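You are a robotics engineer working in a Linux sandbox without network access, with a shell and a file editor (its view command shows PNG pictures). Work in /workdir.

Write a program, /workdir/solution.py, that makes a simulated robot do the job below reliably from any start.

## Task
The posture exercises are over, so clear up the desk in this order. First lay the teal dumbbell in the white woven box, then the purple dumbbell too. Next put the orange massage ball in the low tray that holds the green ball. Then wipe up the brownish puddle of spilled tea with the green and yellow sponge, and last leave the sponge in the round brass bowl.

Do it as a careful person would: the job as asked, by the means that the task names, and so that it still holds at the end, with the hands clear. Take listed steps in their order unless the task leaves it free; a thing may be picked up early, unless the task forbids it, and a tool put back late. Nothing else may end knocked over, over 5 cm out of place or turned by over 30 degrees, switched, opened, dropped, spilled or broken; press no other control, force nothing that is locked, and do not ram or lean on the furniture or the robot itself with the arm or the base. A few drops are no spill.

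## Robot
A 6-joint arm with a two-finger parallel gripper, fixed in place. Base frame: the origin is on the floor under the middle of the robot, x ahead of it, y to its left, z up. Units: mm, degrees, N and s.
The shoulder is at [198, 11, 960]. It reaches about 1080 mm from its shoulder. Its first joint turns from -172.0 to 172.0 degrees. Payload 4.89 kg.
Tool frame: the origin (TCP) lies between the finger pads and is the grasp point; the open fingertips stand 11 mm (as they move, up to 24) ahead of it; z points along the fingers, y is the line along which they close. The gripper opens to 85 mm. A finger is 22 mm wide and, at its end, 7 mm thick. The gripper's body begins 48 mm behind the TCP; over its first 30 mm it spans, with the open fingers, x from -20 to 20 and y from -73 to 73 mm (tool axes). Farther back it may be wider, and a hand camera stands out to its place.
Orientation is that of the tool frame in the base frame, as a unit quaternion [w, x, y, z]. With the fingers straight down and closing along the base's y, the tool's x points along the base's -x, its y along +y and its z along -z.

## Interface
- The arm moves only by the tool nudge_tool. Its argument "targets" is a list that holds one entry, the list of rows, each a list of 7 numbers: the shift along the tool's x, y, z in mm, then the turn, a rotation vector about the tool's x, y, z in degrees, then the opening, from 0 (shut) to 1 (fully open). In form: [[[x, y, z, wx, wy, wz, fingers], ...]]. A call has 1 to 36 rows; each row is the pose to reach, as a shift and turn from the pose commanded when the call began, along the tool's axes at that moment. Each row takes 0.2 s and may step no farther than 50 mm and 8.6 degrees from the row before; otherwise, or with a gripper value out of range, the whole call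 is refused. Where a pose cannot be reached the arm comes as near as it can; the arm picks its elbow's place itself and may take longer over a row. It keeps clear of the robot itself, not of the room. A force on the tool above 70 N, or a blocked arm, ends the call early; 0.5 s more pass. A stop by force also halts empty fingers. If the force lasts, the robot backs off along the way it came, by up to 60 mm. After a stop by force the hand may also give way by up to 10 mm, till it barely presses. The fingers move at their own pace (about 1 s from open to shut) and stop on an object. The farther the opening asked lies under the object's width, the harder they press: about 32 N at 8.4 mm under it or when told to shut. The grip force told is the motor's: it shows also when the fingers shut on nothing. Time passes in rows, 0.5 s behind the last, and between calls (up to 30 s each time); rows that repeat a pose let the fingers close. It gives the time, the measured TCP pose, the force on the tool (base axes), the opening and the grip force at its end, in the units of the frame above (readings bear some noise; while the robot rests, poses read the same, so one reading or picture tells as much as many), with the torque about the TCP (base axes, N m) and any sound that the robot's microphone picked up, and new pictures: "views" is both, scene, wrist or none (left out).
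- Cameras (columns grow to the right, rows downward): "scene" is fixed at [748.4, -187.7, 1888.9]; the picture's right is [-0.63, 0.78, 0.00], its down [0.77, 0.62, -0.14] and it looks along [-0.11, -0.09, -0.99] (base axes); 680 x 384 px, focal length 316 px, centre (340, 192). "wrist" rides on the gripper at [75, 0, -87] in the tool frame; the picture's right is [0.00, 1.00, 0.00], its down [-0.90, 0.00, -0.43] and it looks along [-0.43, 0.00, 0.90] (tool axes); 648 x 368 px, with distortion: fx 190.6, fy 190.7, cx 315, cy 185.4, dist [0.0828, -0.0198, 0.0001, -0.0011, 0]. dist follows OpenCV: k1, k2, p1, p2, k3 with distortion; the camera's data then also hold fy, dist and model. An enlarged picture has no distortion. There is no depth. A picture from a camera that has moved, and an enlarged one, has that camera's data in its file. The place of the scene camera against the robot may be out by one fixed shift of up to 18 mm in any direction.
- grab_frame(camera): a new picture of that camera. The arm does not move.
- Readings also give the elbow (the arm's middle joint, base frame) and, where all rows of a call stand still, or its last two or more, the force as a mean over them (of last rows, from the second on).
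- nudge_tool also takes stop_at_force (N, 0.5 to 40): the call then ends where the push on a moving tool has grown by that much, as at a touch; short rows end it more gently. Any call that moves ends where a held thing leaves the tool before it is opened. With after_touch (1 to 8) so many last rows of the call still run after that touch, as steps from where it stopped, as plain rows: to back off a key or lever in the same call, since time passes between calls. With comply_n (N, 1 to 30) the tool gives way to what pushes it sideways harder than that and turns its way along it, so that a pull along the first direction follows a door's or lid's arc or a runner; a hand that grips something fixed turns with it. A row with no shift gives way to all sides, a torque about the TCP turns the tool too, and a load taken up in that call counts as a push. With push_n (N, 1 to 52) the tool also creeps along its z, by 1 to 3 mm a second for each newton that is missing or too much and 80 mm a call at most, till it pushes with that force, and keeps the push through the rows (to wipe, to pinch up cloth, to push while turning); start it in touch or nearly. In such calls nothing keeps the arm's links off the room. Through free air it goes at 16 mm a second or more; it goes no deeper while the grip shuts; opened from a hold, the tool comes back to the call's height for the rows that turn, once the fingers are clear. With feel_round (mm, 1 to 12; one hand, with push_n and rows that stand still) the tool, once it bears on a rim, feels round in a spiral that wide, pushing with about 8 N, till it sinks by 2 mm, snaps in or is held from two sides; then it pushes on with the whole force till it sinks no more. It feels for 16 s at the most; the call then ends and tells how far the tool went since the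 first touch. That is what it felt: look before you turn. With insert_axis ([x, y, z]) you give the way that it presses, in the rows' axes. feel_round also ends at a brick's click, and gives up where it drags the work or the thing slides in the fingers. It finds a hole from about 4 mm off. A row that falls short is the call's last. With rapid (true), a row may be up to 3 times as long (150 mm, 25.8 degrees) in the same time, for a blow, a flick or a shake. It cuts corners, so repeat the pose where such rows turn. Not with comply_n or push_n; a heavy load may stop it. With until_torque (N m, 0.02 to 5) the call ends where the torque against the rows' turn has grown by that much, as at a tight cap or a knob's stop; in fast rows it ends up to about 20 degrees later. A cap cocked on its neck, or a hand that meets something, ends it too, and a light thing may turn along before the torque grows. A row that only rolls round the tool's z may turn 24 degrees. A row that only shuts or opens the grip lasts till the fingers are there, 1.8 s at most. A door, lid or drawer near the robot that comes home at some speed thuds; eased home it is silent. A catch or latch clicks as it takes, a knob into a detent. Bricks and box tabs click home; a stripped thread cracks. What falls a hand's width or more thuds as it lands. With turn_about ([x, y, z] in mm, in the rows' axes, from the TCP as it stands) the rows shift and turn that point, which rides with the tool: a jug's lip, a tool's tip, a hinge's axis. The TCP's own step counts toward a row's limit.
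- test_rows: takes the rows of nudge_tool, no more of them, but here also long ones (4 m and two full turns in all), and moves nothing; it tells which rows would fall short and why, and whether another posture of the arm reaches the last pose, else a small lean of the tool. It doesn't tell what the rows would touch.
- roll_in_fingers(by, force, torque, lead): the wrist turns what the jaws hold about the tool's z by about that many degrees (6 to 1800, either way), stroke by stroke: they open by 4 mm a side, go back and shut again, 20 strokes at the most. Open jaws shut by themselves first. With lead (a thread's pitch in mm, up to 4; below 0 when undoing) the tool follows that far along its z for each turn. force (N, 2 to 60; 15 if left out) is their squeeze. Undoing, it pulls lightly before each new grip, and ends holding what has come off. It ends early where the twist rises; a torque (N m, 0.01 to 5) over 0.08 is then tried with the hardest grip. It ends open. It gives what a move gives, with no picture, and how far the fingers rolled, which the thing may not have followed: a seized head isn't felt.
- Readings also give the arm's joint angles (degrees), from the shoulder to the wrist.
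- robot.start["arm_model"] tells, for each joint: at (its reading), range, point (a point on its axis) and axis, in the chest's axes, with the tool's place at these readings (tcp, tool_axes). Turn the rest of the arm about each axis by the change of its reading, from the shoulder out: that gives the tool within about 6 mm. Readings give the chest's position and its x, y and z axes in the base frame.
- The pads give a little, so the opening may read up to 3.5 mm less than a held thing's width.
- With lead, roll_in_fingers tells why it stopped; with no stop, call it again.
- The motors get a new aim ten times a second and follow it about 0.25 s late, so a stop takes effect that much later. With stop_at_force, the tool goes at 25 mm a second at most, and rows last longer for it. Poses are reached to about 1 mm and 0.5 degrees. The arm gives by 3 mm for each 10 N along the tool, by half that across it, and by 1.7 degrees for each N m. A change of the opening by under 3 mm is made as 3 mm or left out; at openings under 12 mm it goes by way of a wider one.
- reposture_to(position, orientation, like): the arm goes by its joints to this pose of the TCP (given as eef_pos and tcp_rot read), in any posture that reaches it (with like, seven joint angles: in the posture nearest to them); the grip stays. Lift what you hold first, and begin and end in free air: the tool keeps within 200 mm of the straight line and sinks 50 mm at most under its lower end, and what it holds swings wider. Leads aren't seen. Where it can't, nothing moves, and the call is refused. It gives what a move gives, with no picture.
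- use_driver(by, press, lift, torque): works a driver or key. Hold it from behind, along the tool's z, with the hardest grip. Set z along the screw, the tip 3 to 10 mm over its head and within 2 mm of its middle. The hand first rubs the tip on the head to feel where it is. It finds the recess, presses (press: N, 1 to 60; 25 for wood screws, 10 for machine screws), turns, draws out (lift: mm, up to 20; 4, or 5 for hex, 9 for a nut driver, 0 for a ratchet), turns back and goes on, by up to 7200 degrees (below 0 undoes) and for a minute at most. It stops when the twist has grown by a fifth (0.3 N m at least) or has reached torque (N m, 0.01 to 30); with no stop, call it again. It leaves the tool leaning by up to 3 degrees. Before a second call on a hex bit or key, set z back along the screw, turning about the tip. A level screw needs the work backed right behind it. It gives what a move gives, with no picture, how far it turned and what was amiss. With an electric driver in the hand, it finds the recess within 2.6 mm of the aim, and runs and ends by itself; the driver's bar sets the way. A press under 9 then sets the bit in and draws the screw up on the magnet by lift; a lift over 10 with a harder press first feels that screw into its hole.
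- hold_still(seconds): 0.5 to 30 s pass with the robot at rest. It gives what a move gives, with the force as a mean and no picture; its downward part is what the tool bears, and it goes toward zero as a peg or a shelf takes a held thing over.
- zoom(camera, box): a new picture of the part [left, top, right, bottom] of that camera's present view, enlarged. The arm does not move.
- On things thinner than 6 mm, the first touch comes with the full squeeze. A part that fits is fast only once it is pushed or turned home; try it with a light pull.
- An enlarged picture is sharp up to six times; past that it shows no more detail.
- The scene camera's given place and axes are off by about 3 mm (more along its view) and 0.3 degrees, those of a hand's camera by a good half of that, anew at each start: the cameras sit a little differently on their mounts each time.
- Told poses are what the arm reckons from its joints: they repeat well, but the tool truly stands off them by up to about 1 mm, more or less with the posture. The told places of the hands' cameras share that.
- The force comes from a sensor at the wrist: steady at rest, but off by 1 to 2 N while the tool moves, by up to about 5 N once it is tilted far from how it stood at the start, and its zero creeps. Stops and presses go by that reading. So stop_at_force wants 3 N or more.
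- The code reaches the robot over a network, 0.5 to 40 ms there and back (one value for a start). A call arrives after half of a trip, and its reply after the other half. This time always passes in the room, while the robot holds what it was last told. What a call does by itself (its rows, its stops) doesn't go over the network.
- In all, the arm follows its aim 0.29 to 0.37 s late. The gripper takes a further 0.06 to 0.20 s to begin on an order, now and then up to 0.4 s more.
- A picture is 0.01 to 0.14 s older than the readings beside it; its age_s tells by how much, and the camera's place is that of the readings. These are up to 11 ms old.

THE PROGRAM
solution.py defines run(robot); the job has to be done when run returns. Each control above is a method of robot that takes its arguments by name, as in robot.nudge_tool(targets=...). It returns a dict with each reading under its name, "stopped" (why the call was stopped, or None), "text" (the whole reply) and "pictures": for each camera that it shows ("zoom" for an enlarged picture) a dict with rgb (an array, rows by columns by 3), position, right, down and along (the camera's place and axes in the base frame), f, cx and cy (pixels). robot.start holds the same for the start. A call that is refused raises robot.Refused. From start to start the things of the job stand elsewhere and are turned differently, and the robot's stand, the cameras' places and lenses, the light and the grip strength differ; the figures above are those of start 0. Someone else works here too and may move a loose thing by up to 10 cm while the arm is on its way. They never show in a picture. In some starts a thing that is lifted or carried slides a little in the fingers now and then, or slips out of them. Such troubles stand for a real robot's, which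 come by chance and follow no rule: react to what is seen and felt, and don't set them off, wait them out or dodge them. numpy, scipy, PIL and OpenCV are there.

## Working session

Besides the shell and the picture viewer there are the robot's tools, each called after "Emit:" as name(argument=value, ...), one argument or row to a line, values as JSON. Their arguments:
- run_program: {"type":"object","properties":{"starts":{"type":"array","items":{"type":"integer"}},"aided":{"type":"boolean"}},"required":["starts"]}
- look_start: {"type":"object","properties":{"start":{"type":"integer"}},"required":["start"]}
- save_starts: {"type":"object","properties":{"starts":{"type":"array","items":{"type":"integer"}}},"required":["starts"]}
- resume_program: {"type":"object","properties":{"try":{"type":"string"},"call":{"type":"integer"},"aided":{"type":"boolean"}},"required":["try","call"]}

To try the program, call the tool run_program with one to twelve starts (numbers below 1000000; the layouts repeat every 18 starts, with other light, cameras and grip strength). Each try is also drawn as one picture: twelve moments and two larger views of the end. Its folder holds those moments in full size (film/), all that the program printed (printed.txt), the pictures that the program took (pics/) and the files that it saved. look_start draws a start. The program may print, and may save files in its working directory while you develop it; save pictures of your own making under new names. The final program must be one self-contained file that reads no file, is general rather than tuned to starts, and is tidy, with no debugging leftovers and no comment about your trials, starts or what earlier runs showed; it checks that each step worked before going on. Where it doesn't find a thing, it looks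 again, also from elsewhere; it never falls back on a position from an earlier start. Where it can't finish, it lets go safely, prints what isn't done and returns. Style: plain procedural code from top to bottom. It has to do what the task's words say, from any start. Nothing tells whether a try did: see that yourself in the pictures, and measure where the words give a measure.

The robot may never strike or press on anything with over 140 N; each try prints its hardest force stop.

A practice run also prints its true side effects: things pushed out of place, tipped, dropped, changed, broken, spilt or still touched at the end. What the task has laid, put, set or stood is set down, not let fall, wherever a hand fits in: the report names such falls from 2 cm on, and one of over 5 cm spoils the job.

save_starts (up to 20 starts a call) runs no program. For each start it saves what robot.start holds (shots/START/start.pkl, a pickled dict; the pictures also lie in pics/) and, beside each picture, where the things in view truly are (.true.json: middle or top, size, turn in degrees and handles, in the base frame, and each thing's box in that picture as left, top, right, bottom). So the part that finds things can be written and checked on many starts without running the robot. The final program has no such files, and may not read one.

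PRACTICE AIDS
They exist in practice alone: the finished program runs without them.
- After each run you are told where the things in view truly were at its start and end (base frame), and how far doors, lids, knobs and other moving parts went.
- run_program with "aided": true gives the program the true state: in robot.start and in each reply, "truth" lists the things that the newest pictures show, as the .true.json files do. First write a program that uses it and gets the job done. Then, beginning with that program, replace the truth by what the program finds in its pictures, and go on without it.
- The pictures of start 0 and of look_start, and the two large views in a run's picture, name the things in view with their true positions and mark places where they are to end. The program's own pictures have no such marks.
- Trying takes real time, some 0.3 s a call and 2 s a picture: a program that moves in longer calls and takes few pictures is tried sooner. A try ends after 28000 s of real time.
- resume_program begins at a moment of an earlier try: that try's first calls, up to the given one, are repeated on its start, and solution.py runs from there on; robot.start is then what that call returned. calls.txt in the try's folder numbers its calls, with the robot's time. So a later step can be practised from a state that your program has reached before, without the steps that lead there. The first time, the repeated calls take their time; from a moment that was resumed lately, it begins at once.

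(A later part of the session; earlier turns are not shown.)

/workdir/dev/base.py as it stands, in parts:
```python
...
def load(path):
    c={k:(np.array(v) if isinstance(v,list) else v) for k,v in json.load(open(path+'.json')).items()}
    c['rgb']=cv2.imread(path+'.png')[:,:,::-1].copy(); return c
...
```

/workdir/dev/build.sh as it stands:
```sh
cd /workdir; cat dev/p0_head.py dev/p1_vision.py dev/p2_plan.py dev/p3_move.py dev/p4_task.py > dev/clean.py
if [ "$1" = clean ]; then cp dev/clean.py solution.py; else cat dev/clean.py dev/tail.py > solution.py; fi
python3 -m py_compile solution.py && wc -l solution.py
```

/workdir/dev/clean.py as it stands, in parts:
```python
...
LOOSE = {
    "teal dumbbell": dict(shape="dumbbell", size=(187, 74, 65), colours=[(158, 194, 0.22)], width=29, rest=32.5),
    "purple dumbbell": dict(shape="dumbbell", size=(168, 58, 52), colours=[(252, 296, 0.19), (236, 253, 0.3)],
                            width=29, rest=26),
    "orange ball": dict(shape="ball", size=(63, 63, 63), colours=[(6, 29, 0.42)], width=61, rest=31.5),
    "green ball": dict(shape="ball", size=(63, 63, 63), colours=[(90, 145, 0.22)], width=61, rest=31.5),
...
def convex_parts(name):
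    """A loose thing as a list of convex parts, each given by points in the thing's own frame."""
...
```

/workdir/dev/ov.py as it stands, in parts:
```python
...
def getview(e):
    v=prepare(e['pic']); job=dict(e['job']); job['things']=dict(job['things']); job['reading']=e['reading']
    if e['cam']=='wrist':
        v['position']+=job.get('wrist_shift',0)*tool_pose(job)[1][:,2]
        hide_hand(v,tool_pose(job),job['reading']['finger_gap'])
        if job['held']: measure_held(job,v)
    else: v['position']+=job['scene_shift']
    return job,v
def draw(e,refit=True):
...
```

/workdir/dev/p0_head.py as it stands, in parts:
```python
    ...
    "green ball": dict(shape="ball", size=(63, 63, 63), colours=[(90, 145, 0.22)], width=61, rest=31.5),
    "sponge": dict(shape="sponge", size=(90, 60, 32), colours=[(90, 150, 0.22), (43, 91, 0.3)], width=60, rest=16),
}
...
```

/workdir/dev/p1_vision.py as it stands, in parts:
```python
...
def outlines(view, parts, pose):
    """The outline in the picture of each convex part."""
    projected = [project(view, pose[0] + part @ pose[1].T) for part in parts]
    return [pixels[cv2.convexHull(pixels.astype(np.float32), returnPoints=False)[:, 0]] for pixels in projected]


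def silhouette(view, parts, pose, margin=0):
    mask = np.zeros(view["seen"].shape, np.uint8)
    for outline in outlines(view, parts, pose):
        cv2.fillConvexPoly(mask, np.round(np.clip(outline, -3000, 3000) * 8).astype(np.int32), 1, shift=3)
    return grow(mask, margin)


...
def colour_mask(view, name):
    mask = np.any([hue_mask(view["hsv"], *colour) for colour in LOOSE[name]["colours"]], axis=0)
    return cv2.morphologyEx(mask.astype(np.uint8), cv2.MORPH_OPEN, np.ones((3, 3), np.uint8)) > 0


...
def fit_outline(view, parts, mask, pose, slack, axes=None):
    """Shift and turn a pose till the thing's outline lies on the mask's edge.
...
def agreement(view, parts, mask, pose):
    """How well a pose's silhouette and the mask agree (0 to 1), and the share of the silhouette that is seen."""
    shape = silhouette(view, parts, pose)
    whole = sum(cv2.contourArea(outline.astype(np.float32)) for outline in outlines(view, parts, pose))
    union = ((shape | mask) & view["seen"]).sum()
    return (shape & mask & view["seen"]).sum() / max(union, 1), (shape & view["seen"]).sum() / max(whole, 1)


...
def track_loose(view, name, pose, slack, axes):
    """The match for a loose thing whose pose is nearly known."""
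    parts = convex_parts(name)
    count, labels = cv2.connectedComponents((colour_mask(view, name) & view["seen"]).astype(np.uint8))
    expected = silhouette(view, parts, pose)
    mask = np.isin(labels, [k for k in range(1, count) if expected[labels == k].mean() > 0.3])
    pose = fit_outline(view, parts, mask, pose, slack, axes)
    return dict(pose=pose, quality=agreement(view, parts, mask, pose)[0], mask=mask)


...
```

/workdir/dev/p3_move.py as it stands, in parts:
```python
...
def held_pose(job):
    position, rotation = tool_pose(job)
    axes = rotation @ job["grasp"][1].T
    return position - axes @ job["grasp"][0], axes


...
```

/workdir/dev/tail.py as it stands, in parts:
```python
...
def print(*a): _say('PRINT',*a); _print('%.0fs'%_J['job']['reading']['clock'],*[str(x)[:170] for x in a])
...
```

```bash
cd /workdir && cat > dev/t_mask.py <<'E'
import sys,pickle,glob
sys.path.insert(0,'dev'); from ov import *
name=sys.argv[1]; ims=[]
for a in sys.argv[2:]:
    run_,calls=a.split(':'); r_,s_=run_.split('.')
    V=pickle.load(open(glob.glob(f'runs/{int(r_):03d}_start{s_}/views.pkl')[0],'rb'))
    for c in calls.split(','):
        e=next(e for e in V if e['call']==int(c)); im=draw(e,False); job,v=getview(e)
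        m=colour_mask(v,name); cs,_=cv2.findContours(m.astype('u1'),cv2.RETR_LIST,cv2.CHAIN_APPROX_NONE); cv2.drawContours(im,cs,-1,(255,0,255),1)
        if name in job['things']:
            for o in outlines(v,convex_parts(name),job['things'][name]): cv2.polylines(im,[np.clip(o,-999,1999).astype('i4')],True,(0,0,255),1)
        sh=silhouette(v,convex_parts(name),job['things'][name] if name in job['things'] else held_pose(job))
        bad=sh&~m&(v['seen'] if not job['held'] else True)
        print(a,c,'missed',bad.sum(),'of',sh.sum(),np.percentile(v['hsv'][bad],[10,50,90],axis=0).round(2).T.tolist() if bad.any() else '')
        ims.append(im)
while len(ims)%2: ims.append(0*ims[0])
cv2.imwrite('dev/t.png',np.vstack([np.hstack(ims[i:i+2]) for i in range(0,len(ims),2)]))
E
python3 dev/t_mask.py sponge 10.12:68,70,173 10.8:72,135 10.9:72
```

```text
10.12:68,70,173 68 missed 171 of 5686 [[50.21, 122.38, 126.55], [0.16, 0.21, 0.28], [0.6, 0.64, 0.75]]
10.12:68,70,173 70 missed 3602 of 12164 [[117.93, 122.59, 128.76], [0.17, 0.2, 0.22], [0.42, 0.67, 0.73]]
10.12:68,70,173 173 missed 10280 of 11575 [[40.18, 50.42, 126.74], [0.09, 0.18, 0.21], [0.29, 0.65, 0.76]]
10.8:72,135 72 missed 4571 of 13141 [[116.32, 121.77, 125.56], [0.17, 0.2, 0.22], [0.35, 0.56, 0.61]]
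10.8:72,135 135 missed 7914 of 12128 [[41.94, 130.94, 158.63], [0.05, 0.18, 0.3], [0.18, 0.26, 0.35]]
10.9:72 72 missed 98 of 14265 [[68.85, 70.15, 78.31], [0.27, 0.29, 0.3], [0.65, 0.7, 0.71]]
```

View /workdir/dev/t.png

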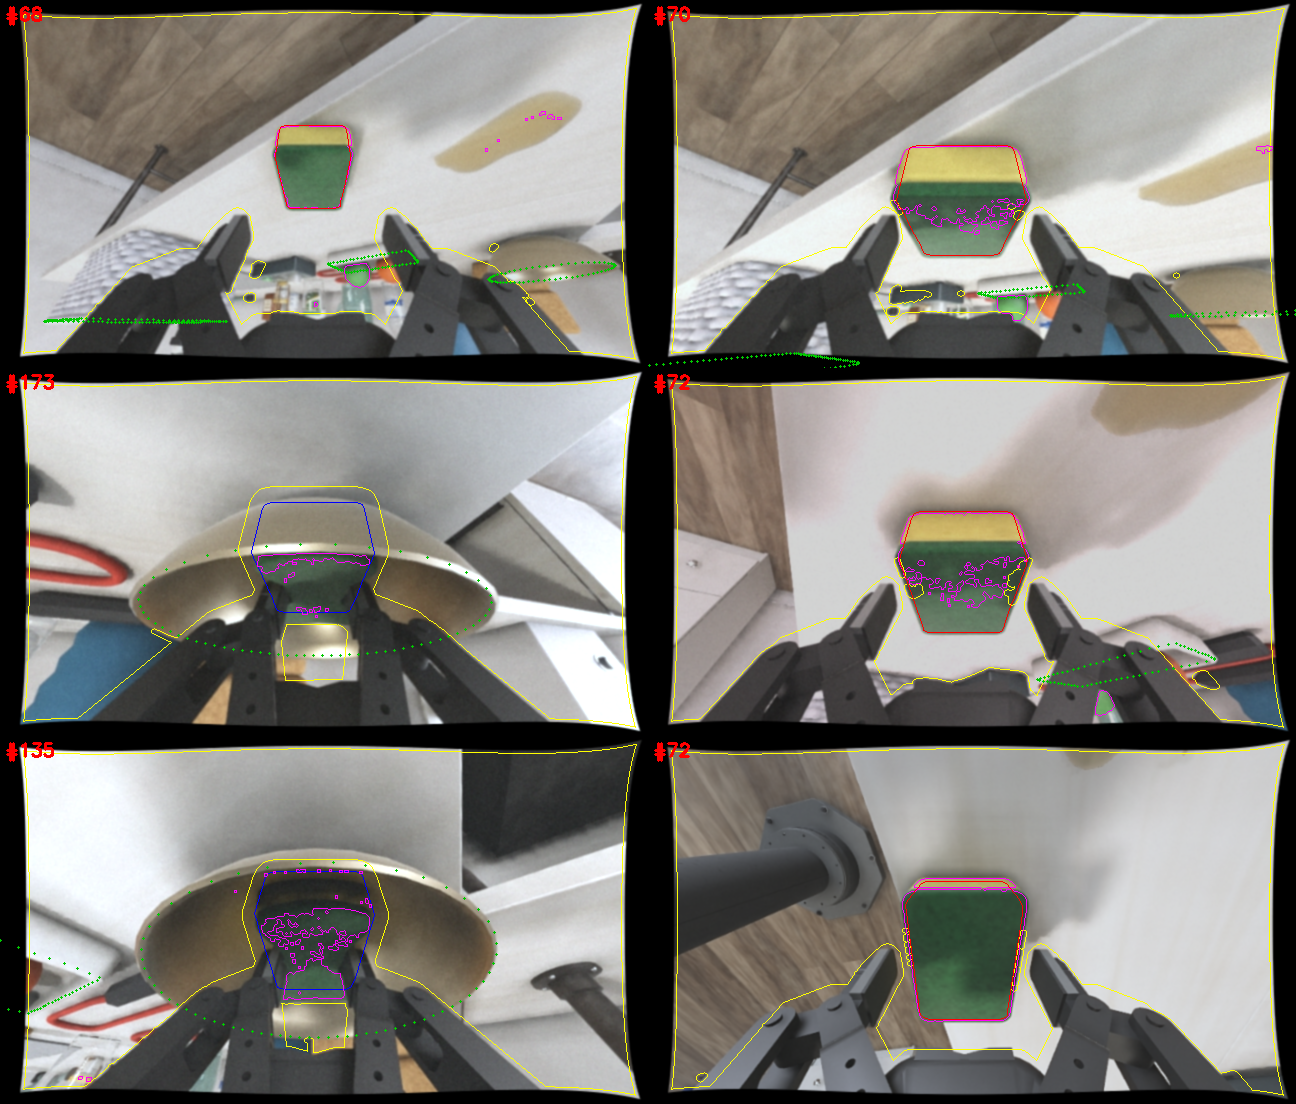

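```bash
cd /workdir && cat > dev/t_reg.py <<'E'
import sys,pickle,glob
sys.path.insert(0,'dev'); from ov import *
import ov
np.set_printoptions(precision=1,suppress=True,linewidth=200)
name=sys.argv[1]
alts=eval(sys.argv[2]); rows=[]
for f in sorted(glob.glob(sys.argv[3]+'/views.pkl')):
    for e in pickle.load(open(f,'rb')):
        if e['job']['held']==name or name not in e['T'] or name not in e['job'].get('things',{}): continue
        e['job']['held']=None
        job,v=getview(e); P=job['things'][name]
        if np.linalg.norm(P[0]-e['T'][name][0])>12: continue
        if e['cam']=='wrist' and np.linalg.norm(P[0][:2]-v['position'][:2])>200: continue
        r=[]
        for c in alts:
            LOOSE[name]['colours']=c; t=track_loose(v,name,P,(15,15,0,0,0,8),np.eye(3)); r+=[t['quality'],np.linalg.norm(t['pose'][0][:2]-P[0][:2])]
        rows.append(r)
        if max(r[0::2])>0.3 and np.ptp(r[0::2])>0.04: print(f[5:-10],e['call'],e['cam'],np.array(r).round(2).tolist())
print(len(rows),np.mean(rows,0).round(3).tolist())
E
python3 dev/t_reg.py sponge "[[(90,150,0.22),(43,91,0.3)],[(90,150,0.22),(43,91,0.3),(108,140,0.13)]]" 'runs/0[01][890]*'
```

```text
008_start1 13 scene [0.91, 4.02, 0.99, 5.38]
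008_start1 61 scene [0.9, 5.3, 0.99, 6.38]
008_start1 115 scene [0.9, 4.59, 0.99, 4.1]
008_start1 152 scene [0.9, 4.61, 0.99, 4.24]
008_start1 185 scene [0.91, 5.16, 0.99, 4.67]
008_start1 218 scene [0.9, 4.66, 0.99, 4.0]
008_start2 31 scene [0.8, 5.14, 0.85, 5.97]
008_start2 65 scene [0.8, 4.63, 0.85, 5.85]
008_start3 19 scene [0.89, 1.2, 0.93, 1.01]
008_start3 41 scene [0.9, 0.07, 0.94, 0.9]
008_start3 63 scene [0.88, 0.14, 0.94, 0.89]
008_start3 76 scene [0.89, 0.0, 0.94, 0.89]
008_start3 80 scene [0.89, 0.08, 0.94, 0.9]
008_start3 84 scene [0.88, 0.07, 0.94, 0.95]
008_start5 17 scene [0.79, 3.19, 0.84, 5.01]
008_start6 75 scene [0.88, 2.88, 0.93, 3.26]
008_start6 96 scene [0.87, 0.09, 0.93, 1.31]
010_start10 54 wrist [0.61, 36.9, 0.68, 34.42]
010_start12 70 wrist [0.59, 23.21, 0.93, 1.02]
010_start12 76 wrist [0.67, 16.06, 0.93, 0.34]
010_start12 82 wrist [0.66, 16.53, 0.94, 0.95]
010_start12 88 wrist [0.64, 14.38, 0.94, 0.84]
010_start12 100 wrist [0.66, 17.59, 0.93, 0.93]
010_start12 106 wrist [0.63, 18.44, 0.93, 1.35]
010_start12 112 wrist [0.68, 3.84, 0.94, 0.48]
010_start7 51 wrist [0.75, 0.67, 0.8, 0.75]
010_start8 72 wrist [0.62, 0.2, 0.96, 0.68]
010_start9 11 wrist [0.91, 0.85, 0.95, 0.71]
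282 [0.845, 2.262, 0.854, 2.072]
```

```bash
cd /workdir && python3 - <<'E'
def sub(p,a,b):
    s=open(p).read(); assert s.count(a)==1,(p,a,s.count(a)); open(p,'w').write(s.replace(a,b))
sub('dev/p0_head.py','''colours=[(90, 150, 0.22), (43, 91, 0.3)], width=60, rest=16),''','''colours=[(90, 150, 0.22), (108, 140, 0.13), (43, 91, 0.3)],
                   width=60, rest=16),''')
sub('dev/p1_vision.py','''    pose = fit_outline(view, parts, mask, pose, slack, axes)
    return dict(pose=pose, quality=agreement(view, parts, mask, pose)[0], mask=mask)
''','''    matches = [dict(pose=guess, quality=agreement(view, parts, mask, guess)[0], mask=mask)
               for guess in (fit_outline(view, parts, mask, pose, slack, axes), pose)]
    return matches[0] if matches[0]["quality"] > matches[1]["quality"] - 0.02 else matches[1]
''')
E
sh dev/build.sh
(python3 dev/t_reg.py "teal dumbbell" "[[(158,194,0.22)],[(158,194,0.22),(165,188,0.14)]]" 'runs/0[01][890]*' > dev/o1.txt; python3 dev/t_reg.py "orange ball" "[[(6,29,0.42)],[(6,29,0.42),(8,22,0.33)]]" 'runs/0[01][890]*' >> dev/o1.txt ) & python3 dev/t_reg.py "purple dumbbell" "[[(252, 296, 0.19), (236, 253, 0.3)],[(252, 296, 0.19), (236, 253, 0.3),(260,285,0.14)]]" 'runs/0[01][890]*' > dev/o2.txt; wait; cat dev/o1.txt dev/o2.txt
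```

```text
1437 solution.py
008_start1 13 scene [0.89, 1.33, 0.93, 1.0]
008_start1 61 scene [0.88, 6.35, 0.93, 6.23]
008_start1 115 scene [0.88, 6.02, 0.93, 5.86]
008_start1 152 scene [0.89, 0.07, 0.93, 0.7]
008_start1 185 scene [0.88, 0.08, 0.93, 0.86]
008_start1 218 scene [0.89, 0.09, 0.93, 0.78]
008_start1 317 scene [0.88, 0.06, 0.93, 0.85]
008_start2 31 scene [0.87, 1.7, 0.91, 1.8]
008_start2 65 scene [0.87, 9.43, 0.91, 9.62]
008_start2 172 scene [0.87, 9.81, 0.91, 9.99]
008_start4 169 scene [0.88, 3.31, 0.92, 3.77]
008_start5 49 scene [0.83, 4.63, 0.89, 5.15]
008_start5 69 scene [0.83, 5.02, 0.89, 5.64]
008_start5 176 scene [0.82, 5.31, 0.87, 5.77]
009_start3 155 scene [0.87, 2.7, 0.93, 2.51]
010_start10 149 scene [0.88, 3.15, 0.93, 3.07]
010_start11 146 scene [0.86, 3.18, 0.93, 2.9]
010_start12 93 scene [0.91, 1.48, 0.96, 1.69]
010_start12 179 scene [0.91, 0.08, 0.95, 0.23]
010_start8 141 scene [0.9, 3.51, 0.95, 3.6]
214 [0.846, 2.262, 0.861, 2.313]
008_start1 5 wrist [0.8, 9.67, 0.88, 9.24]
008_start1 13 scene [0.85, 0.1, 0.92, 0.54]
008_start1 61 scene [0.86, 3.44, 0.91, 3.35]
008_start1 73 wrist [0.89, 2.03, 0.94, 2.54]
008_start1 75 wrist [0.89, 0.33, 0.94, 0.67]
008_start1 77 wrist [0.89, 0.6, 0.94, 0.65]
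008_start1 79 wrist [0.89, 0.28, 0.94, 0.96]
008_start1 81 wrist [0.9, 0.23, 0.94, 0.77]
008_start1 83 wrist [0.89, 0.32, 0.93, 0.69]
008_start1 317 scene [0.91, 3.71, 0.96, 3.82]
008_start2 31 scene [0.77, 2.93, 0.86, 2.8]
008_start2 65 scene [0.77, 2.97, 0.87, 2.57]
008_start2 77 wrist [0.88, 3.43, 0.94, 2.8]
008_start2 79 wrist [0.89, 0.57, 0.95, 1.05]
008_start2 81 wrist [0.9, 0.84, 0.95, 1.41]
008_start2 85 wrist [0.91, 0.4, 0.96, 0.81]
008_start2 98 wrist [0.97, 0.42, 0.92, 0.81]
008_start2 172 scene [0.87, 4.36, 0.95, 3.85]
008_start3 5 wrist [0.84, 4.33, 0.9, 4.85]
008_start3 19 scene [0.8, 1.11, 0.9, 0.93]
008_start3 30 scene [0.8, 0.13, 0.9, 0.43]
008_start3 41 scene [0.8, 0.02, 0.9, 0.33]
008_start3 52 scene [0.8, 0.02, 0.9, 0.33]
008_start3 63 scene [0.8, 0.13, 0.9, 0.33]
008_start3 76 scene [0.8, 0.13, 0.9, 0.43]
008_start3 80 scene [0.8, 0.13, 0.9, 0.33]
008_start3 84 scene [0.8, 0.13, 0.9, 0.43]
008_start3 88 scene [0.8, 0.02, 0.9, 0.33]
008_start3 92 scene [0.8, 0.02, 0.9, 0.33]
008_start3 97 wrist [0.91, 0.94, 0.95, 1.46]
008_start3 113 wrist [0.98, 1.06, 0.94, 1.39]
008_start3 188 scene [0.91, 1.15, 0.96, 0.52]
008_start4 3 scene [0.89, 0.53, 0.95, 0.64]
008_start4 5 wrist [0.8, 8.71, 0.89, 8.42]
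008_start4 35 scene [0.77, 4.62, 0.89, 4.55]
008_start4 36 scene [0.9, 0.38, 0.96, 0.65]
008_start4 72 wrist [0.85, 5.65, 0.96, 5.43]
008_start4 74 wrist [0.87, 0.24, 0.96, 0.39]
008_start4 169 scene [0.91, 4.75, 0.97, 4.52]
008_start5 3 scene [0.72, 1.07, 0.76, 0.16]
008_start5 5 wrist [0.84, 8.69, 0.92, 8.68]
008_start5 7 wrist [0.86, 1.99, 0.92, 1.56]
008_start5 17 scene [0.74, 2.67, 0.82, 3.72]
008_start5 18 scene [0.72, 1.07, 0.77, 0.28]
008_start5 20 wrist [0.86, 1.94, 0.92, 1.62]
008_start5 22 wrist [0.86, 0.69, 0.92, 0.25]
008_start5 49 scene [0.73, 2.5, 0.82, 3.76]
008_start5 50 scene [0.74, 0.73, 0.83, 0.22]
008_start5 69 scene [0.73, 0.15, 0.81, 1.07]
008_start5 70 scene [0.72, 0.7, 0.81, 0.13]
008_start5 81 wrist [0.93, 1.77, 0.98, 1.97]
008_start5 83 wrist [0.94, 0.3, 0.99, 0.19]
008_start5 98 wrist [0.98, 1.29, 0.93, 1.63]
008_start5 176 scene [0.88, 12.16, 0.92, 13.44]
008_start5 177 scene [0.94, 0.53, 0.99, 0.6]
008_start6 3 scene [0.93, 0.85, 0.98, 1.11]
008_start6 5 wrist [0.8, 11.85, 0.9, 11.71]
008_start6 7 wrist [0.86, 1.55, 0.92, 1.41]
008_start6 9 wrist [0.81, 0.99, 0.87, 0.48]
008_start6 47 wrist [0.87, 1.98, 0.96, 1.87]
008_start6 49 wrist [0.88, 0.72, 0.94, 0.51]
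008_start6 276 wrist [0.93, 0.39, 0.98, 0.54]
008_start6 289 wrist [0.94, 0.4, 0.98, 0.37]
008_start6 300 scene [0.81, 2.23, 0.88, 1.67]
009_start3 5 wrist [0.84, 4.32, 0.91, 4.67]
009_start3 56 wrist [0.94, 2.46, 0.99, 2.31]
009_start3 58 wrist [0.95, 0.12, 0.99, 0.39]
009_start3 60 wrist [0.94, 0.5, 0.99, 0.2]
009_start3 155 scene [0.92, 4.92, 0.96, 5.64]
009_start6 3 scene [0.93, 0.85, 0.98, 1.11]
009_start6 5 wrist [0.8, 12.1, 0.89, 11.78]
009_start6 7 wrist [0.84, 1.47, 0.92, 0.9]
009_start6 9 wrist [0.82, 0.89, 0.88, 0.3]
009_start6 11 wrist [0.45, 0.0, 0.52, 0.9]
009_start6 28 wrist [0.81, 2.19, 0.88, 1.6]
009_start6 48 wrist [0.85, 0.93, 0.96, 1.13]
009_start6 50 wrist [0.89, 0.08, 0.97, 0.45]
009_start6 52 wrist [0.88, 0.43, 0.97, 0.52]
009_start6 142 scene [0.92, 1.22, 0.99, 2.3]
010_start10 3 scene [0.89, 0.2, 0.96, 0.23]
010_start10 5 wrist [0.82, 6.01, 0.9, 6.18]
010_start10 7 wrist [0.85, 3.58, 0.9, 3.51]
010_start10 9 wrist [0.85, 0.44, 0.9, 0.22]
010_start10 50 wrist [0.89, 1.18, 0.98, 1.3]
010_start10 52 wrist [0.91, 0.51, 0.97, 0.3]
010_start10 54 wrist [0.9, 1.07, 0.94, 0.87]
010_start10 149 scene [0.89, 3.46, 0.96, 3.56]
010_start11 3 scene [0.89, 0.13, 0.95, 0.27]
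010_start11 5 wrist [0.81, 10.0, 0.89, 10.43]
010_start11 7 wrist [0.85, 0.95, 0.9, 0.81]
010_start11 9 wrist [0.54, 1.01, 0.68, 0.0]
010_start11 48 wrist [0.88, 1.44, 0.98, 1.64]
010_start11 50 wrist [0.91, 0.32, 0.98, 0.68]
010_start11 52 wrist [0.89, 0.23, 0.96, 0.67]
010_start11 146 scene [0.88, 2.86, 0.96, 3.12]
010_start12 5 wrist [0.84, 4.37, 0.93, 4.44]
010_start12 47 wrist [0.91, 1.66, 0.99, 1.63]
010_start12 49 wrist [0.94, 0.36, 0.99, 0.4]
010_start12 51 wrist [0.94, 0.45, 0.98, 0.29]
010_start12 64 wrist [0.97, 2.61, 0.92, 2.59]
010_start12 93 scene [0.85, 1.13, 0.96, 1.05]
010_start12 179 scene [0.87, 2.87, 0.95, 3.02]
010_start7 5 wrist [0.84, 13.09, 0.95, 12.93]
010_start7 7 wrist [0.87, 0.6, 0.94, 0.77]
010_start7 9 wrist [0.85, 0.56, 0.91, 0.42]
010_start7 11 wrist [0.63, 0.94, 0.74, 0.18]
010_start7 47 wrist [0.91, 2.06, 0.98, 2.53]
010_start7 49 wrist [0.92, 0.37, 0.99, 0.62]
010_start7 137 scene [0.89, 1.07, 0.98, 1.45]
010_start8 5 wrist [0.84, 4.63, 0.9, 5.08]
010_start8 47 wrist [0.92, 0.37, 0.97, 0.48]
010_start8 49 wrist [0.92, 0.14, 0.97, 0.35]
010_start8 51 wrist [0.93, 0.31, 0.98, 0.53]
010_start8 53 wrist [0.92, 0.79, 0.97, 1.1]
010_start8 141 scene [0.9, 0.87, 0.96, 1.64]
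010_start9 3 scene [0.88, 0.67, 0.95, 0.54]
010_start9 5 wrist [0.83, 11.15, 0.91, 10.87]
010_start9 7 wrist [0.86, 2.52, 0.92, 2.25]
010_start9 9 wrist [0.86, 0.61, 0.91, 0.3]
010_start9 47 wrist [0.91, 3.34, 0.98, 3.14]
010_start9 49 wrist [0.91, 0.45, 0.99, 0.73]
010_start9 51 wrist [0.93, 0.27, 0.99, 0.45]
010_start9 53 wrist [0.94, 0.92, 0.98, 0.55]
010_start9 66 wrist [0.98, 0.81, 0.93, 0.97]
010_start9 140 scene [0.85, 2.96, 0.96, 3.07]
177 [0.868, 1.678, 0.92, 1.754]
008_start1 71 wrist [0.9, 4.23, 0.95, 4.2]
008_start2 31 scene [0.83, 15.67, 0.9, 15.77]
008_start2 172 scene [0.88, 9.4, 0.93, 9.35]
008_start3 19 scene [0.7, 1.74, 0.74, 1.63]
008_start3 30 scene [0.7, 1.61, 0.75, 1.34]
008_start3 52 scene [0.7, 2.28, 0.75, 2.12]
008_start3 84 scene [0.7, 0.18, 0.75, 0.41]
008_start3 88 scene [0.71, 0.18, 0.75, 0.44]
008_start4 169 scene [0.87, 3.6, 0.93, 4.04]
008_start5 17 scene [0.8, 2.39, 0.88, 2.58]
008_start5 176 scene [0.85, 5.35, 0.89, 5.63]
008_start6 96 scene [0.9, 0.35, 0.94, 0.22]
008_start6 138 scene [0.88, 0.0, 0.93, 0.28]
009_start3 155 scene [0.89, 4.67, 0.94, 4.28]
010_start10 149 scene [0.9, 3.93, 0.94, 4.34]
010_start8 11 wrist [0.89, 0.55, 0.94, 0.74]
010_start9 140 scene [0.85, 4.61, 0.9, 4.63]
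238 [0.725, 1.715, 0.734, 1.766]
```

Emit:
run_program(
  starts=[13,14,15,16,17,1,2,4,5],
  aided=true,
)

```text
start 13: the program ran to its end; ended at 279 s after 146 calls; force stops 0; side effects: none; picture: runs/011_start13/film.png
truly, at the start (base frame, mm): dumbbell middle [688.0, -245.0, 748.0], turned 4.0 degrees; woven box middle [668.0, -645.0, 782.0], turned -91.0 degrees; dumbbell middle [701.0, -353.0, 741.0], turned 167.0 degrees; massage ball middle [772.0, -100.0, 746.0], turned -37.0 degrees; ball tray top [910.0, -170.0, 721.0], turned -90.0 degrees; sponge middle [621.0, -118.0, 731.0]; medium metal bowl middle [899.0, 101.0, 748.0], turned 9.0 degrees
truly, at the end (base frame, mm): dumbbell middle [667.0, -592.0, 756.0], turned -1.0 degrees; woven box middle [668.0, -645.0, 782.0], turned -91.0 degrees; dumbbell middle [662.0, -688.0, 749.0], turned -1.0 degrees; massage ball middle [911.0, -135.0, 752.0], turned -10.0 degrees; ball tray top [910.0, -170.0, 721.0], turned -90.0 degrees; sponge middle [900.0, 100.0, 746.0]; medium metal bowl middle [899.0, 101.0, 748.0], turned 9.0 degrees
truly, parts that move: timer dial turns from 0 (shut) to 270 (open) degrees: 0 at the start, 0 to 0 on the way, 0 at the end; start key slides from 0 (shut) to 2 (open) mm: -0 at the start, -0 to -0 on the way, -0 at the end; left pedal turns from 0 (shut) to 360 (open) degrees: -0 at the start, -0 to -0 on the way, -0 at the end
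278s Done.

start 14: the program ran to its end; ended at 289 s after 148 calls; force stops 0; side effects: none; picture: runs/011_start14/film.png
truly, at the start (base frame, mm): dumbbell middle [713.0, -189.0, 748.0], turned 166.0 degrees; woven box middle [701.0, -598.0, 782.0], turned -96.0 degrees; dumbbell middle [736.0, -347.0, 741.0], turned 8.0 degrees; massage ball middle [806.0, 6.0, 746.0], turned -86.0 degrees; ball tray top [918.0, -148.0, 721.0], turned -87.0 degrees; sponge middle [712.0, -49.0, 731.0]; medium metal bowl middle [861.0, 159.0, 748.0], turned 96.0 degrees
truly, at the end (base frame, mm): dumbbell middle [705.0, -544.0, 756.0], turned 174.0 degrees; woven box middle [701.0, -598.0, 782.0], turned -96.0 degrees; dumbbell middle [677.0, -628.0, 749.0], turned 174.0 degrees; massage ball middle [915.0, -110.0, 752.0], turned 30.0 degrees; ball tray top [918.0, -148.0, 721.0], turned -87.0 degrees; sponge middle [864.0, 157.0, 746.0]; medium metal bowl middle [861.0, 159.0, 748.0], turned 96.0 degrees
truly, parts that move: timer dial turns from 0 (shut) to 270 (open) degrees: 0 at the start, 0 to 0 on the way, 0 at the end; start key slides from 0 (shut) to 2 (open) mm: -0 at the start, -0 to -0 on the way, -0 at the end
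288s Done.

start 15: the program ran to its end; ended at 315 s after 163 calls; force stops 0; side effects: none; picture: runs/011_start15/film.png
truly, at the start (base frame, mm): dumbbell middle [660.0, -150.0, 748.0], turned 0.0 degrees; woven box middle [670.0, -500.0, 782.0], turned -90.0 degrees; dumbbell middle [694.0, -252.0, 741.0], turned -169.0 degrees; massage ball middle [721.0, 19.0, 746.0], turned -89.0 degrees; ball tray top [870.0, -71.0, 721.0], turned 0.0 degrees; sponge middle [620.0, -30.0, 731.0]; medium metal bowl middle [985.0, 222.0, 748.0], turned 94.0 degrees
truly, at the end (base frame, mm): dumbbell middle [670.0, -449.0, 756.0], turned 0.0 degrees; woven box middle [670.0, -500.0, 782.0], turned -90.0 degrees; dumbbell middle [684.0, -531.0, 749.0], turned -179.0 degrees; massage ball middle [835.0, -70.0, 752.0], turned -128.0 degrees; ball tray top [870.0, -71.0, 721.0], turned 0.0 degrees; sponge middle [988.0, 222.0, 746.0]; medium metal bowl middle [985.0, 222.0, 748.0], turned 94.0 degrees
truly, parts that move: timer dial turns from 0 (shut) to 270 (open) degrees: 0 at the start, 0 to 0 on the way, 0 at the end; start key slides from 0 (shut) to 2 (open) mm: -0 at the start, -0 to -0 on the way, -0 at the end
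78s lay the purple dumbbell in the box: stopped in row 5: the held thing left the tool; the commanded pose is now the measured one
314s Done.

start 16: the program ran to its end; ended at 271 s after 144 calls; force stops 0; side effects: none; picture: runs/011_start16/film.png
truly, at the start (base frame, mm): dumbbell middle [620.0, -165.0, 748.0], turned -177.0 degrees; woven box middle [620.0, -550.0, 782.0], turned -90.0 degrees; dumbbell middle [596.0, -313.0, 741.0], turned -145.0 degrees; massage ball middle [673.0, -24.0, 746.0], turned 92.0 degrees; ball tray top [828.0, -152.0, 721.0], turned 104.0 degrees; sponge middle [531.0, -21.0, 731.0]; medium metal bowl middle [844.0, 133.0, 748.0], turned -13.0 degrees
truly, at the end (base frame, mm): dumbbell middle [619.0, -500.0, 756.0], turned 180.0 degrees; woven box middle [620.0, -550.0, 782.0], turned -90.0 degrees; dumbbell middle [633.0, -581.0, 749.0], turned -180.0 degrees; massage ball middle [836.0, -186.0, 752.0], turned 147.0 degrees; ball tray top [828.0, -152.0, 721.0], turned 104.0 degrees; sponge middle [845.0, 132.0, 747.0]; medium metal bowl middle [844.0, 133.0, 748.0], turned -13.0 degrees
truly, parts that move: timer dial turns from 0 (shut) to 270 (open) degrees: 0 at the start, 0 to 0 on the way, 0 at the end; start key slides from 0 (shut) to 2 (open) mm: -0 at the start, -0 to -0 on the way, -0 at the end
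270s Done.

start 17: the program ran to its end; ended at 283 s after 148 calls; force stops 0; side effects: none; picture: runs/011_start17/film.png
truly, at the start (base frame, mm): dumbbell middle [710.0, -200.0, 748.0], turned 0.0 degrees; woven box middle [720.0, -550.0, 782.0], turned -90.0 degrees; dumbbell middle [746.0, -314.0, 741.0], turned -161.0 degrees; massage ball middle [810.0, 57.0, 746.0], turned -95.0 degrees; ball tray top [903.0, -152.0, 721.0], turned 90.0 degrees; sponge middle [761.0, -98.0, 731.0]; medium metal bowl middle [1048.0, 154.0, 748.0], turned 93.0 degrees
truly, at the end (base frame, mm): dumbbell middle [721.0, -499.0, 756.0], turned -1.0 degrees; woven box middle [720.0, -550.0, 782.0], turned -90.0 degrees; dumbbell middle [735.0, -580.0, 749.0], turned -179.0 degrees; massage ball middle [901.0, -190.0, 752.0], turned -41.0 degrees; ball tray top [903.0, -152.0, 721.0], turned 90.0 degrees; sponge middle [1050.0, 153.0, 746.0]; medium metal bowl middle [1048.0, 154.0, 748.0], turned 93.0 degrees
truly, parts that move: timer dial turns from 0 (shut) to 270 (open) degrees: 0 at the start, 0 to 0 on the way, 0 at the end; start key slides from 0 (shut) to 2 (open) mm: -0 at the start, -0 to -0 on the way, -0 at the end
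282s Done.

start 1: the program ran to its end; ended at 271 s after 141 calls; force stops 0; side effects: none; picture: runs/011_start1/film.png
truly, at the start (base frame, mm): dumbbell middle [667.0, -224.0, 748.0], turned -172.0 degrees; woven box middle [720.0, -600.0, 782.0], turned -90.0 degrees; dumbbell middle [750.0, -369.0, 741.0], turned 3.0 degrees; massage ball middle [801.0, -68.0, 746.0], turned -56.0 degrees; ball tray top [922.0, -198.0, 721.0], turned -89.0 degrees; sponge middle [645.0, -87.0, 731.0]; medium metal bowl middle [982.0, 89.0, 748.0], turned -2.0 degrees
truly, at the end (base frame, mm): dumbbell middle [719.0, -547.0, 756.0], turned -180.0 degrees; woven box middle [720.0, -600.0, 782.0], turned -90.0 degrees; dumbbell middle [725.0, -627.0, 749.0], turned -2.0 degrees; massage ball middle [920.0, -161.0, 752.0], turned -102.0 degrees; ball tray top [922.0, -198.0, 721.0], turned -89.0 degrees; sponge middle [983.0, 89.0, 747.0]; medium metal bowl middle [982.0, 89.0, 748.0], turned -2.0 degrees
truly, parts that move: timer dial turns from 0 (shut) to 270 (open) degrees: 0 at the start, 0 to 0 on the way, 0 at the end; start key slides from 0 (shut) to 2 (open) mm: -0 at the start, -0 to -0 on the way, -0 at the end
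269s Done.

start 2: the program ran to its end; ended at 307 s after 154 calls; force stops 0; side effects: none; picture: runs/011_start2/film.png
truly, at the start (base frame, mm): dumbbell middle [623.0, -209.0, 748.0], turned -12.0 degrees; woven box middle [670.0, -550.0, 782.0], turned -90.0 degrees; dumbbell middle [660.0, -320.0, 741.0], turned 0.0 degrees; massage ball middle [781.0, -73.0, 746.0], turned 84.0 degrees; ball tray top [910.0, -127.0, 721.0], turned 94.0 degrees; sponge middle [631.0, -73.0, 731.0]; medium metal bowl middle [837.0, 117.0, 748.0], turned 177.0 degrees
truly, at the end (base frame, mm): dumbbell middle [671.0, -497.0, 756.0], turned -1.0 degrees; woven box middle [670.0, -550.0, 782.0], turned -90.0 degrees; dumbbell middle [690.0, -596.0, 749.0], turned 17.0 degrees; massage ball middle [909.0, -161.0, 752.0], turned 117.0 degrees; ball tray top [910.0, -127.0, 721.0], turned 94.0 degrees; sponge middle [840.0, 117.0, 746.0]; medium metal bowl middle [837.0, 117.0, 748.0], turned 177.0 degrees
truly, parts that move: timer dial turns from 0 (shut) to 270 (open) degrees: 0 at the start, 0 to 0 on the way, 0 at the end; start key slides from 0 (shut) to 2 (open) mm: -0 at the start, -0 to -0 on the way, -0 at the end; left pedal turns from 0 (shut) to 360 (open) degrees: -0 at the start, -0 to -0 on the way, -0 at the end
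66s lay the purple dumbbell in the box: stopped in row 6: the held thing left the tool; the commanded pose is now the measured one
306s Done.

start 4: the program ran to its end; ended at 266 s after 145 calls; force stops 0; side effects: none; picture: runs/011_start4/film.png
truly, at the start (base frame, mm): dumbbell middle [675.0, -153.0, 748.0], turned 170.0 degrees; woven box middle [666.0, -485.0, 782.0], turned 85.0 degrees; dumbbell middle [632.0, -270.0, 741.0], turned -174.0 degrees; massage ball middle [750.0, 25.0, 746.0], turned 46.0 degrees; ball tray top [910.0, -70.0, 721.0], turned -90.0 degrees; sponge middle [579.0, -15.0, 731.0]; medium metal bowl middle [891.0, 204.0, 748.0], turned 127.0 degrees
truly, at the end (base frame, mm): dumbbell middle [670.0, -432.0, 756.0], turned 176.0 degrees; woven box middle [666.0, -485.0, 782.0], turned 85.0 degrees; dumbbell middle [670.0, -533.0, 749.0], turned 174.0 degrees; massage ball middle [908.0, -35.0, 752.0], turned 102.0 degrees; ball tray top [910.0, -70.0, 721.0], turned -90.0 degrees; sponge middle [893.0, 203.0, 746.0]; medium metal bowl middle [891.0, 204.0, 748.0], turned 127.0 degrees
truly, parts that move: timer dial turns from 0 (shut) to 270 (open) degrees: 0 at the start, 0 to 0 on the way, 0 at the end; start key slides from 0 (shut) to 2 (open) mm: -0 at the start, -0 to -0 on the way, -0 at the end
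265s Done.

start 5: the program ran to its end; ended at 278 s after 149 calls; force stops 0; side effects: none; picture: runs/011_start5/film.png
truly, at the start (base frame, mm): dumbbell middle [665.0, -173.0, 748.0], turned 173.0 degrees; woven box middle [620.0, -550.0, 782.0], turned -90.0 degrees; dumbbell middle [647.0, -306.0, 741.0], turned -6.0 degrees; massage ball middle [702.0, 19.0, 746.0], turned 102.0 degrees; sponge middle [574.0, -38.0, 731.0]; medium metal bowl middle [866.0, 187.0, 748.0], turned -2.0 degrees
truly, at the end (base frame, mm): dumbbell middle [620.0, -499.0, 756.0], turned 180.0 degrees; woven box middle [620.0, -550.0, 782.0], turned -90.0 degrees; dumbbell middle [637.0, -580.0, 749.0], turned -1.0 degrees; massage ball middle [858.0, -83.0, 752.0], turned 55.0 degrees; ball tray top [860.0, -120.0, 721.0], turned -90.0 degrees; sponge middle [868.0, 185.0, 747.0]; medium metal bowl middle [866.0, 187.0, 748.0], turned -2.0 degrees
truly, parts that move: timer dial turns from 0 (shut) to 270 (open) degrees: 0 at the start, 0 to 0 on the way, 0 at the end; start key slides from 0 (shut) to 2 (open) mm: -0 at the start, -0 to -0 on the way, -0 at the end
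277s Done.
```

```bash
cd /workdir; for s in 13 14 15 16 17 1 2 4 5; do echo "--- $s"; grep -E 'PRINT|MOVED|SHORT|touch False|track|ASLANT' runs/011_start$s/log.txt | cut -c1-170 | grep -vE 'track .* q (0\.[89]|1\.0)' ; grep -E ' held .*dumbbell' runs/011_start$s/log.txt | cut -c1-150; done
```

```text
--- 13
277.6 PRINT Done.
 31.2 #17  held teal dumbbell in tool [-0.3  0.   4.5] pitch 10.3 roll -0.2 err [1.4 0.  0.9] -0.1 tilt 0 gap 28.6 29.6 F [-0.4, 0.7, -18.7]
 42.0 #21  held teal dumbbell in tool [0.3 0.  6.2] pitch 8.4 roll -0.9 err [ 0.9 -0.5 -0.6] -0.6 tilt 0 gap 28.6 29.7 F [0.2, 0.9, -15.3]
 76.8 #39  held purple dumbbell in tool [-0.5 -0.   4.2] pitch 8.8 roll 3.8 err [-1.9  0.3  2.1] 0.4 tilt 0 gap 28.9 30.0 F [-0.1, 0.4, -8.5]
 88.1 #43  held purple dumbbell in tool [-1.  -0.   5.3] pitch 10.1 roll -0.8 err [-3.   0.7  0.6] 0.5 tilt 9 gap 28.6 29.7 F [-0.1, 0.1, -8.7]
--- 14
288.2 PRINT Done.
 31.4 #17  held teal dumbbell in tool [0.6 0.  7.3] pitch 8.7 roll -0.7 err [-2.4  0.2 -2.4] -0.1 tilt 0 gap 28.5 26.1 F [0.3, -0.1, -19.3]
 42.6 #21  held teal dumbbell in tool [ 0.6 -0.   8. ] pitch 7.7 roll -0.8 err [-1.8  0.1 -2.5] 0.5 tilt 0 gap 28.5 26.5 F [1.6, -0.7, -17.6]
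 78.1 #39  held purple dumbbell in tool [-0.1  0.   6.6] pitch -0.2 roll -0.0 err [ 3.8 -0.5  0.2] 0.7 tilt 1 gap 28.5 25.7 F [-0.1, 0.4, -9.6]
 89.1 #43  held purple dumbbell in tool [-2.  -0.   3.7] pitch 2.6 roll 2.5 err [1.2 0.3 2.8] 0.1 tilt 0 gap 28.5 26.0 F [-0.5, 1.1, -7.1]
--- 15
 37.4 #20 touch False at [ 669.7 -447.9  760.4] lean 10 j6 -44 spare 126 dz 55.9 F [0.3, 0.7, -19.7]
 77.6 PRINT lay the purple dumbbell in the box: stopped in row 5: the held thing left the tool; the commanded pose is now the measured one
313.6 PRINT Done.
 30.7 #17  held teal dumbbell in tool [-0.2 -0.   4.9] pitch 10.0 roll 0.4 err [-0.1  0.4  1.5] 0.0 tilt 0 gap 28.4 30.7 F [0.6, 1.3, -18.5]
 37.4 #20  held teal dumbbell in tool [-0.6 -0.  11.5] pitch 7.7 roll 1.1 err [-0.9  0.1 -0.1] 0.1 tilt 1 gap 28.7 30.7 F [0.3, 0.7, -19.7]
 42.2 #23  held teal dumbbell in tool [-0.6  0.  12. ] pitch 7.8 roll -1.1 err [-0.4  0.7 -0.4] -0.1 tilt 2 gap 28.7 30.6 F [0.6, 1.0, -19.6]
 53.3 #27  held teal dumbbell in tool [-0.5  0.  12.3] pitch 7.6 roll -0.1 err [-0.4 -0.4 -1.3] -0.2 tilt 1 gap 28.7 31.1 F [1.2, 0.8, -16.8]
110.0 #57  held purple dumbbell in tool [ 0.1 -0.   1.7] pitch 2.4 roll 1.9 err [-0.8  0.3  4.2] 0.1 tilt 0 gap 28.7 30.9 F [0.7, 0.6, -10.1]
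121.2 #61  held purple dumbbell in tool [-0.6 -0.   2.9] pitch 2.1 roll 1.0 err [0.1 0.6 3.1] 0.2 tilt 5 gap 28.7 30.3 F [0.9, -0.4, -7.6]
--- 16
269.9 PRINT Done.
 30.0 #17  held teal dumbbell in tool [1.2 0.  4.9] pitch 9.6 roll -0.7 err [-0.1 -0.6  1.3] 0.0 tilt 0 gap 28.4 31.6 F [0.4, 0.1, -19.6]
 41.0 #21  held teal dumbbell in tool [1.  0.  6.3] pitch 8.3 roll -0.9 err [-0.4 -0.4 -0.6] -0.1 tilt 1 gap 28.4 31.8 F [1.2, -0.3, -17.5]
 69.1 #37  held purple dumbbell in tool [ 0.  -0.   1.6] pitch 2.1 roll 3.0 err [ 0.1 -0.1  4.4] -0.2 tilt 0 gap 28.4 32.5 F [0.1, 0.5, -9.3]
 80.4 #41  held purple dumbbell in tool [-0.5 -0.   2.4] pitch 1.1 roll 1.8 err [ 0.2 -0.4  3.8] -0.0 tilt 3 gap 28.4 31.9 F [0.1, -0.1, -9.5]
--- 17
 15.0 TRUTH MOVED teal dumbbell [ 710. -200.  748.] -> [ 738. -188.  748.]
267.8 #141  track sponge q 0.72 [23.7  0.7 12.4] err [20.9  1.5  7.8] 0.3 tilt 0
281.8 PRINT Done.
 40.9 #23  held teal dumbbell in tool [-0.1 -0.   4.1] pitch 10.1 roll 0.2 err [2.2 1.1 1.6] 0.1 tilt 0 gap 28.4 29.9 F [-0.5, -0.5, -20.1]
 51.8 #27  held teal dumbbell in tool [-0.   0.   5.2] pitch 9.0 roll 0.3 err [1.3 0.8 0.3] 0.6 tilt 0 gap 28.4 29.4 F [0.0, -0.9, -16.7]
 80.7 #43  held purple dumbbell in tool [ 0.2 -0.   1.3] pitch 2.4 roll 1.9 err [1.6 0.4 5.2] 0.2 tilt 0 gap 28.4 29.7 F [-0.1, 0.1, -9.4]
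 91.5 #47  held purple dumbbell in tool [ 0.3 -0.   5.7] pitch 2.6 roll 0.5 err [1.6 0.6 4.8] 0.4 tilt 5 gap 28.8 29.7 F [0.8, -0.4, -6.9]
--- 1
269.4 PRINT Done.
 31.5 #17  held teal dumbbell in tool [-0.9  0.   6.4] pitch 8.8 roll -0.3 err [ 1.5  0.3 -0.5] -0.1 tilt 0 gap 28.9 21.7 F [-0.4, 1.0, -19.4]
 42.6 #21  held teal dumbbell in tool [-0.9  0.   7.7] pitch 7.4 roll 0.4 err [ 1.  -0.  -2.4] 0.2 tilt 0 gap 28.9 21.9 F [1.7, 0.5, -16.6]
 71.3 #37  held purple dumbbell in tool [0.  0.  7.7] pitch 1.1 roll -8.7 err [1.3 0.9 3.3] 0.7 tilt 0 gap 28.9 21.3 F [0.4, 0.6, -8.8]
 81.8 #41  held purple dumbbell in tool [-0.4  0.   9.9] pitch 1.2 roll -10.0 err [ 1.2 -0.4  1.5] 0.3 tilt 1 gap 28.9 21.9 F [-0.4, 0.7, -6.5]
--- 2
 65.8 PRINT lay the purple dumbbell in the box: stopped in row 6: the held thing left the tool; the commanded pose is now the measured one
305.9 PRINT Done.
 33.1 #17  held teal dumbbell in tool [-1.1  0.  16.7] pitch 8.6 roll 0.3 err [ 1.4  0.  -0.2] 0.1 tilt 0 gap 28.8 42.2 F [-0.2, 0.6, -20.0]
 44.1 #21  held teal dumbbell in tool [-1.4  0.  17.6] pitch 7.6 roll 0.1 err [ 1.4  0.1 -1.4] -0.2 tilt 1 gap 28.8 41.9 F [-0.1, 1.0, -18.6]
100.2 #51  held purple dumbbell in tool [ 0.5 -0.   2. ] pitch 1.2 roll 4.7 err [ 1.  -0.4  4.1] -0.4 tilt 1 gap 28.8 42.0 F [0.5, 0.5, -9.7]
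112.0 #55  held purple dumbbell in tool [ 0.3 -0.   2.6] pitch 0.8 roll 1.6 err [1.2 0.9 4.1] 0.2 tilt 3 gap 28.8 41.6 F [1.0, -0.1, -8.9]
--- 4
265.1 PRINT Done.
 29.2 #17  held teal dumbbell in tool [0.9 0.  9.8] pitch 9.5 roll 0.7 err [ 3.   0.8 -3.4] 0.3 tilt 0 gap 28.3 23.9 F [0.2, 0.5, -19.6]
 40.4 #21  held teal dumbbell in tool [1.2 0.  9.9] pitch 8.8 roll 0.7 err [ 2.8  1.2 -3.4] 0.5 tilt 1 gap 28.3 23.3 F [1.3, -0.1, -17.5]
 67.9 #37  held purple dumbbell in tool [ 1.  -0.  12.3] pitch 1.7 roll -18.2 err [3.5 1.6 1.5] 0.7 tilt 0 gap 28.8 23.7 F [-1.2, 1.5, -9.1]
 78.5 #41  held purple dumbbell in tool [ 0.7 -0.  14. ] pitch 1.7 roll -19.2 err [ 3.1  0.8 -0.9] 1.1 tilt 2 gap 28.8 23.6 F [-1.0, 2.2, -7.8]
--- 5
  4.7 TRUTH MOVED orange ball [702.  19. 746.] -> [ 860. -160.  752.]
 36.6 #20 touch False at [ 623.6 -497.7  759.2] lean 10 j6 -49 spare 131 dz 75.8 F [0.8, -0.6, -19.5]
276.6 PRINT Done.
 30.8 #17  held teal dumbbell in tool [-0.1  0.   3.7] pitch 10.3 roll 0.5 err [4.3 0.9 1.6] -0.2 tilt 0 gap 28.4 33.6 F [0.3, -0.8, -20.1]
 36.6 #20  held teal dumbbell in tool [-0.4  0.   7. ] pitch 8.9 roll 0.2 err [4.1 0.4 1.1] 0.2 tilt 1 gap 28.8 34.1 F [0.8, -0.6, -19.5]
 40.1 #23  held teal dumbbell in tool [-0.3 -0.   7.9] pitch 8.7 roll -0.9 err [ 3.7  1.6 -0.2] -0.1 tilt 0 gap 28.8 34.2 F [0.4, -0.5, -19.8]
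 51.1 #27  held teal dumbbell in tool [-0.6  0.   9.2] pitch 7.8 roll -0.2 err [ 3.4  1.4 -1.3] 0.1 tilt 1 gap 28.8 34.0 F [1.1, -1.4, -17.1]
 78.3 #43  held purple dumbbell in tool [-0.3  0.   2.3] pitch 2.3 roll 1.7 err [3.6 1.1 3.8] 0.1 tilt 0 gap 28.8 34.3 F [0.2, -0.1, -9.3]
 89.5 #47  held purple dumbbell in tool [-0.5  0.   3.3] pitch 1.3 roll -0.1 err [3.8 1.2 3.9] 0.9 tilt 4 gap 28.8 34.0 F [-0.2, -0.8, -9.0]
```

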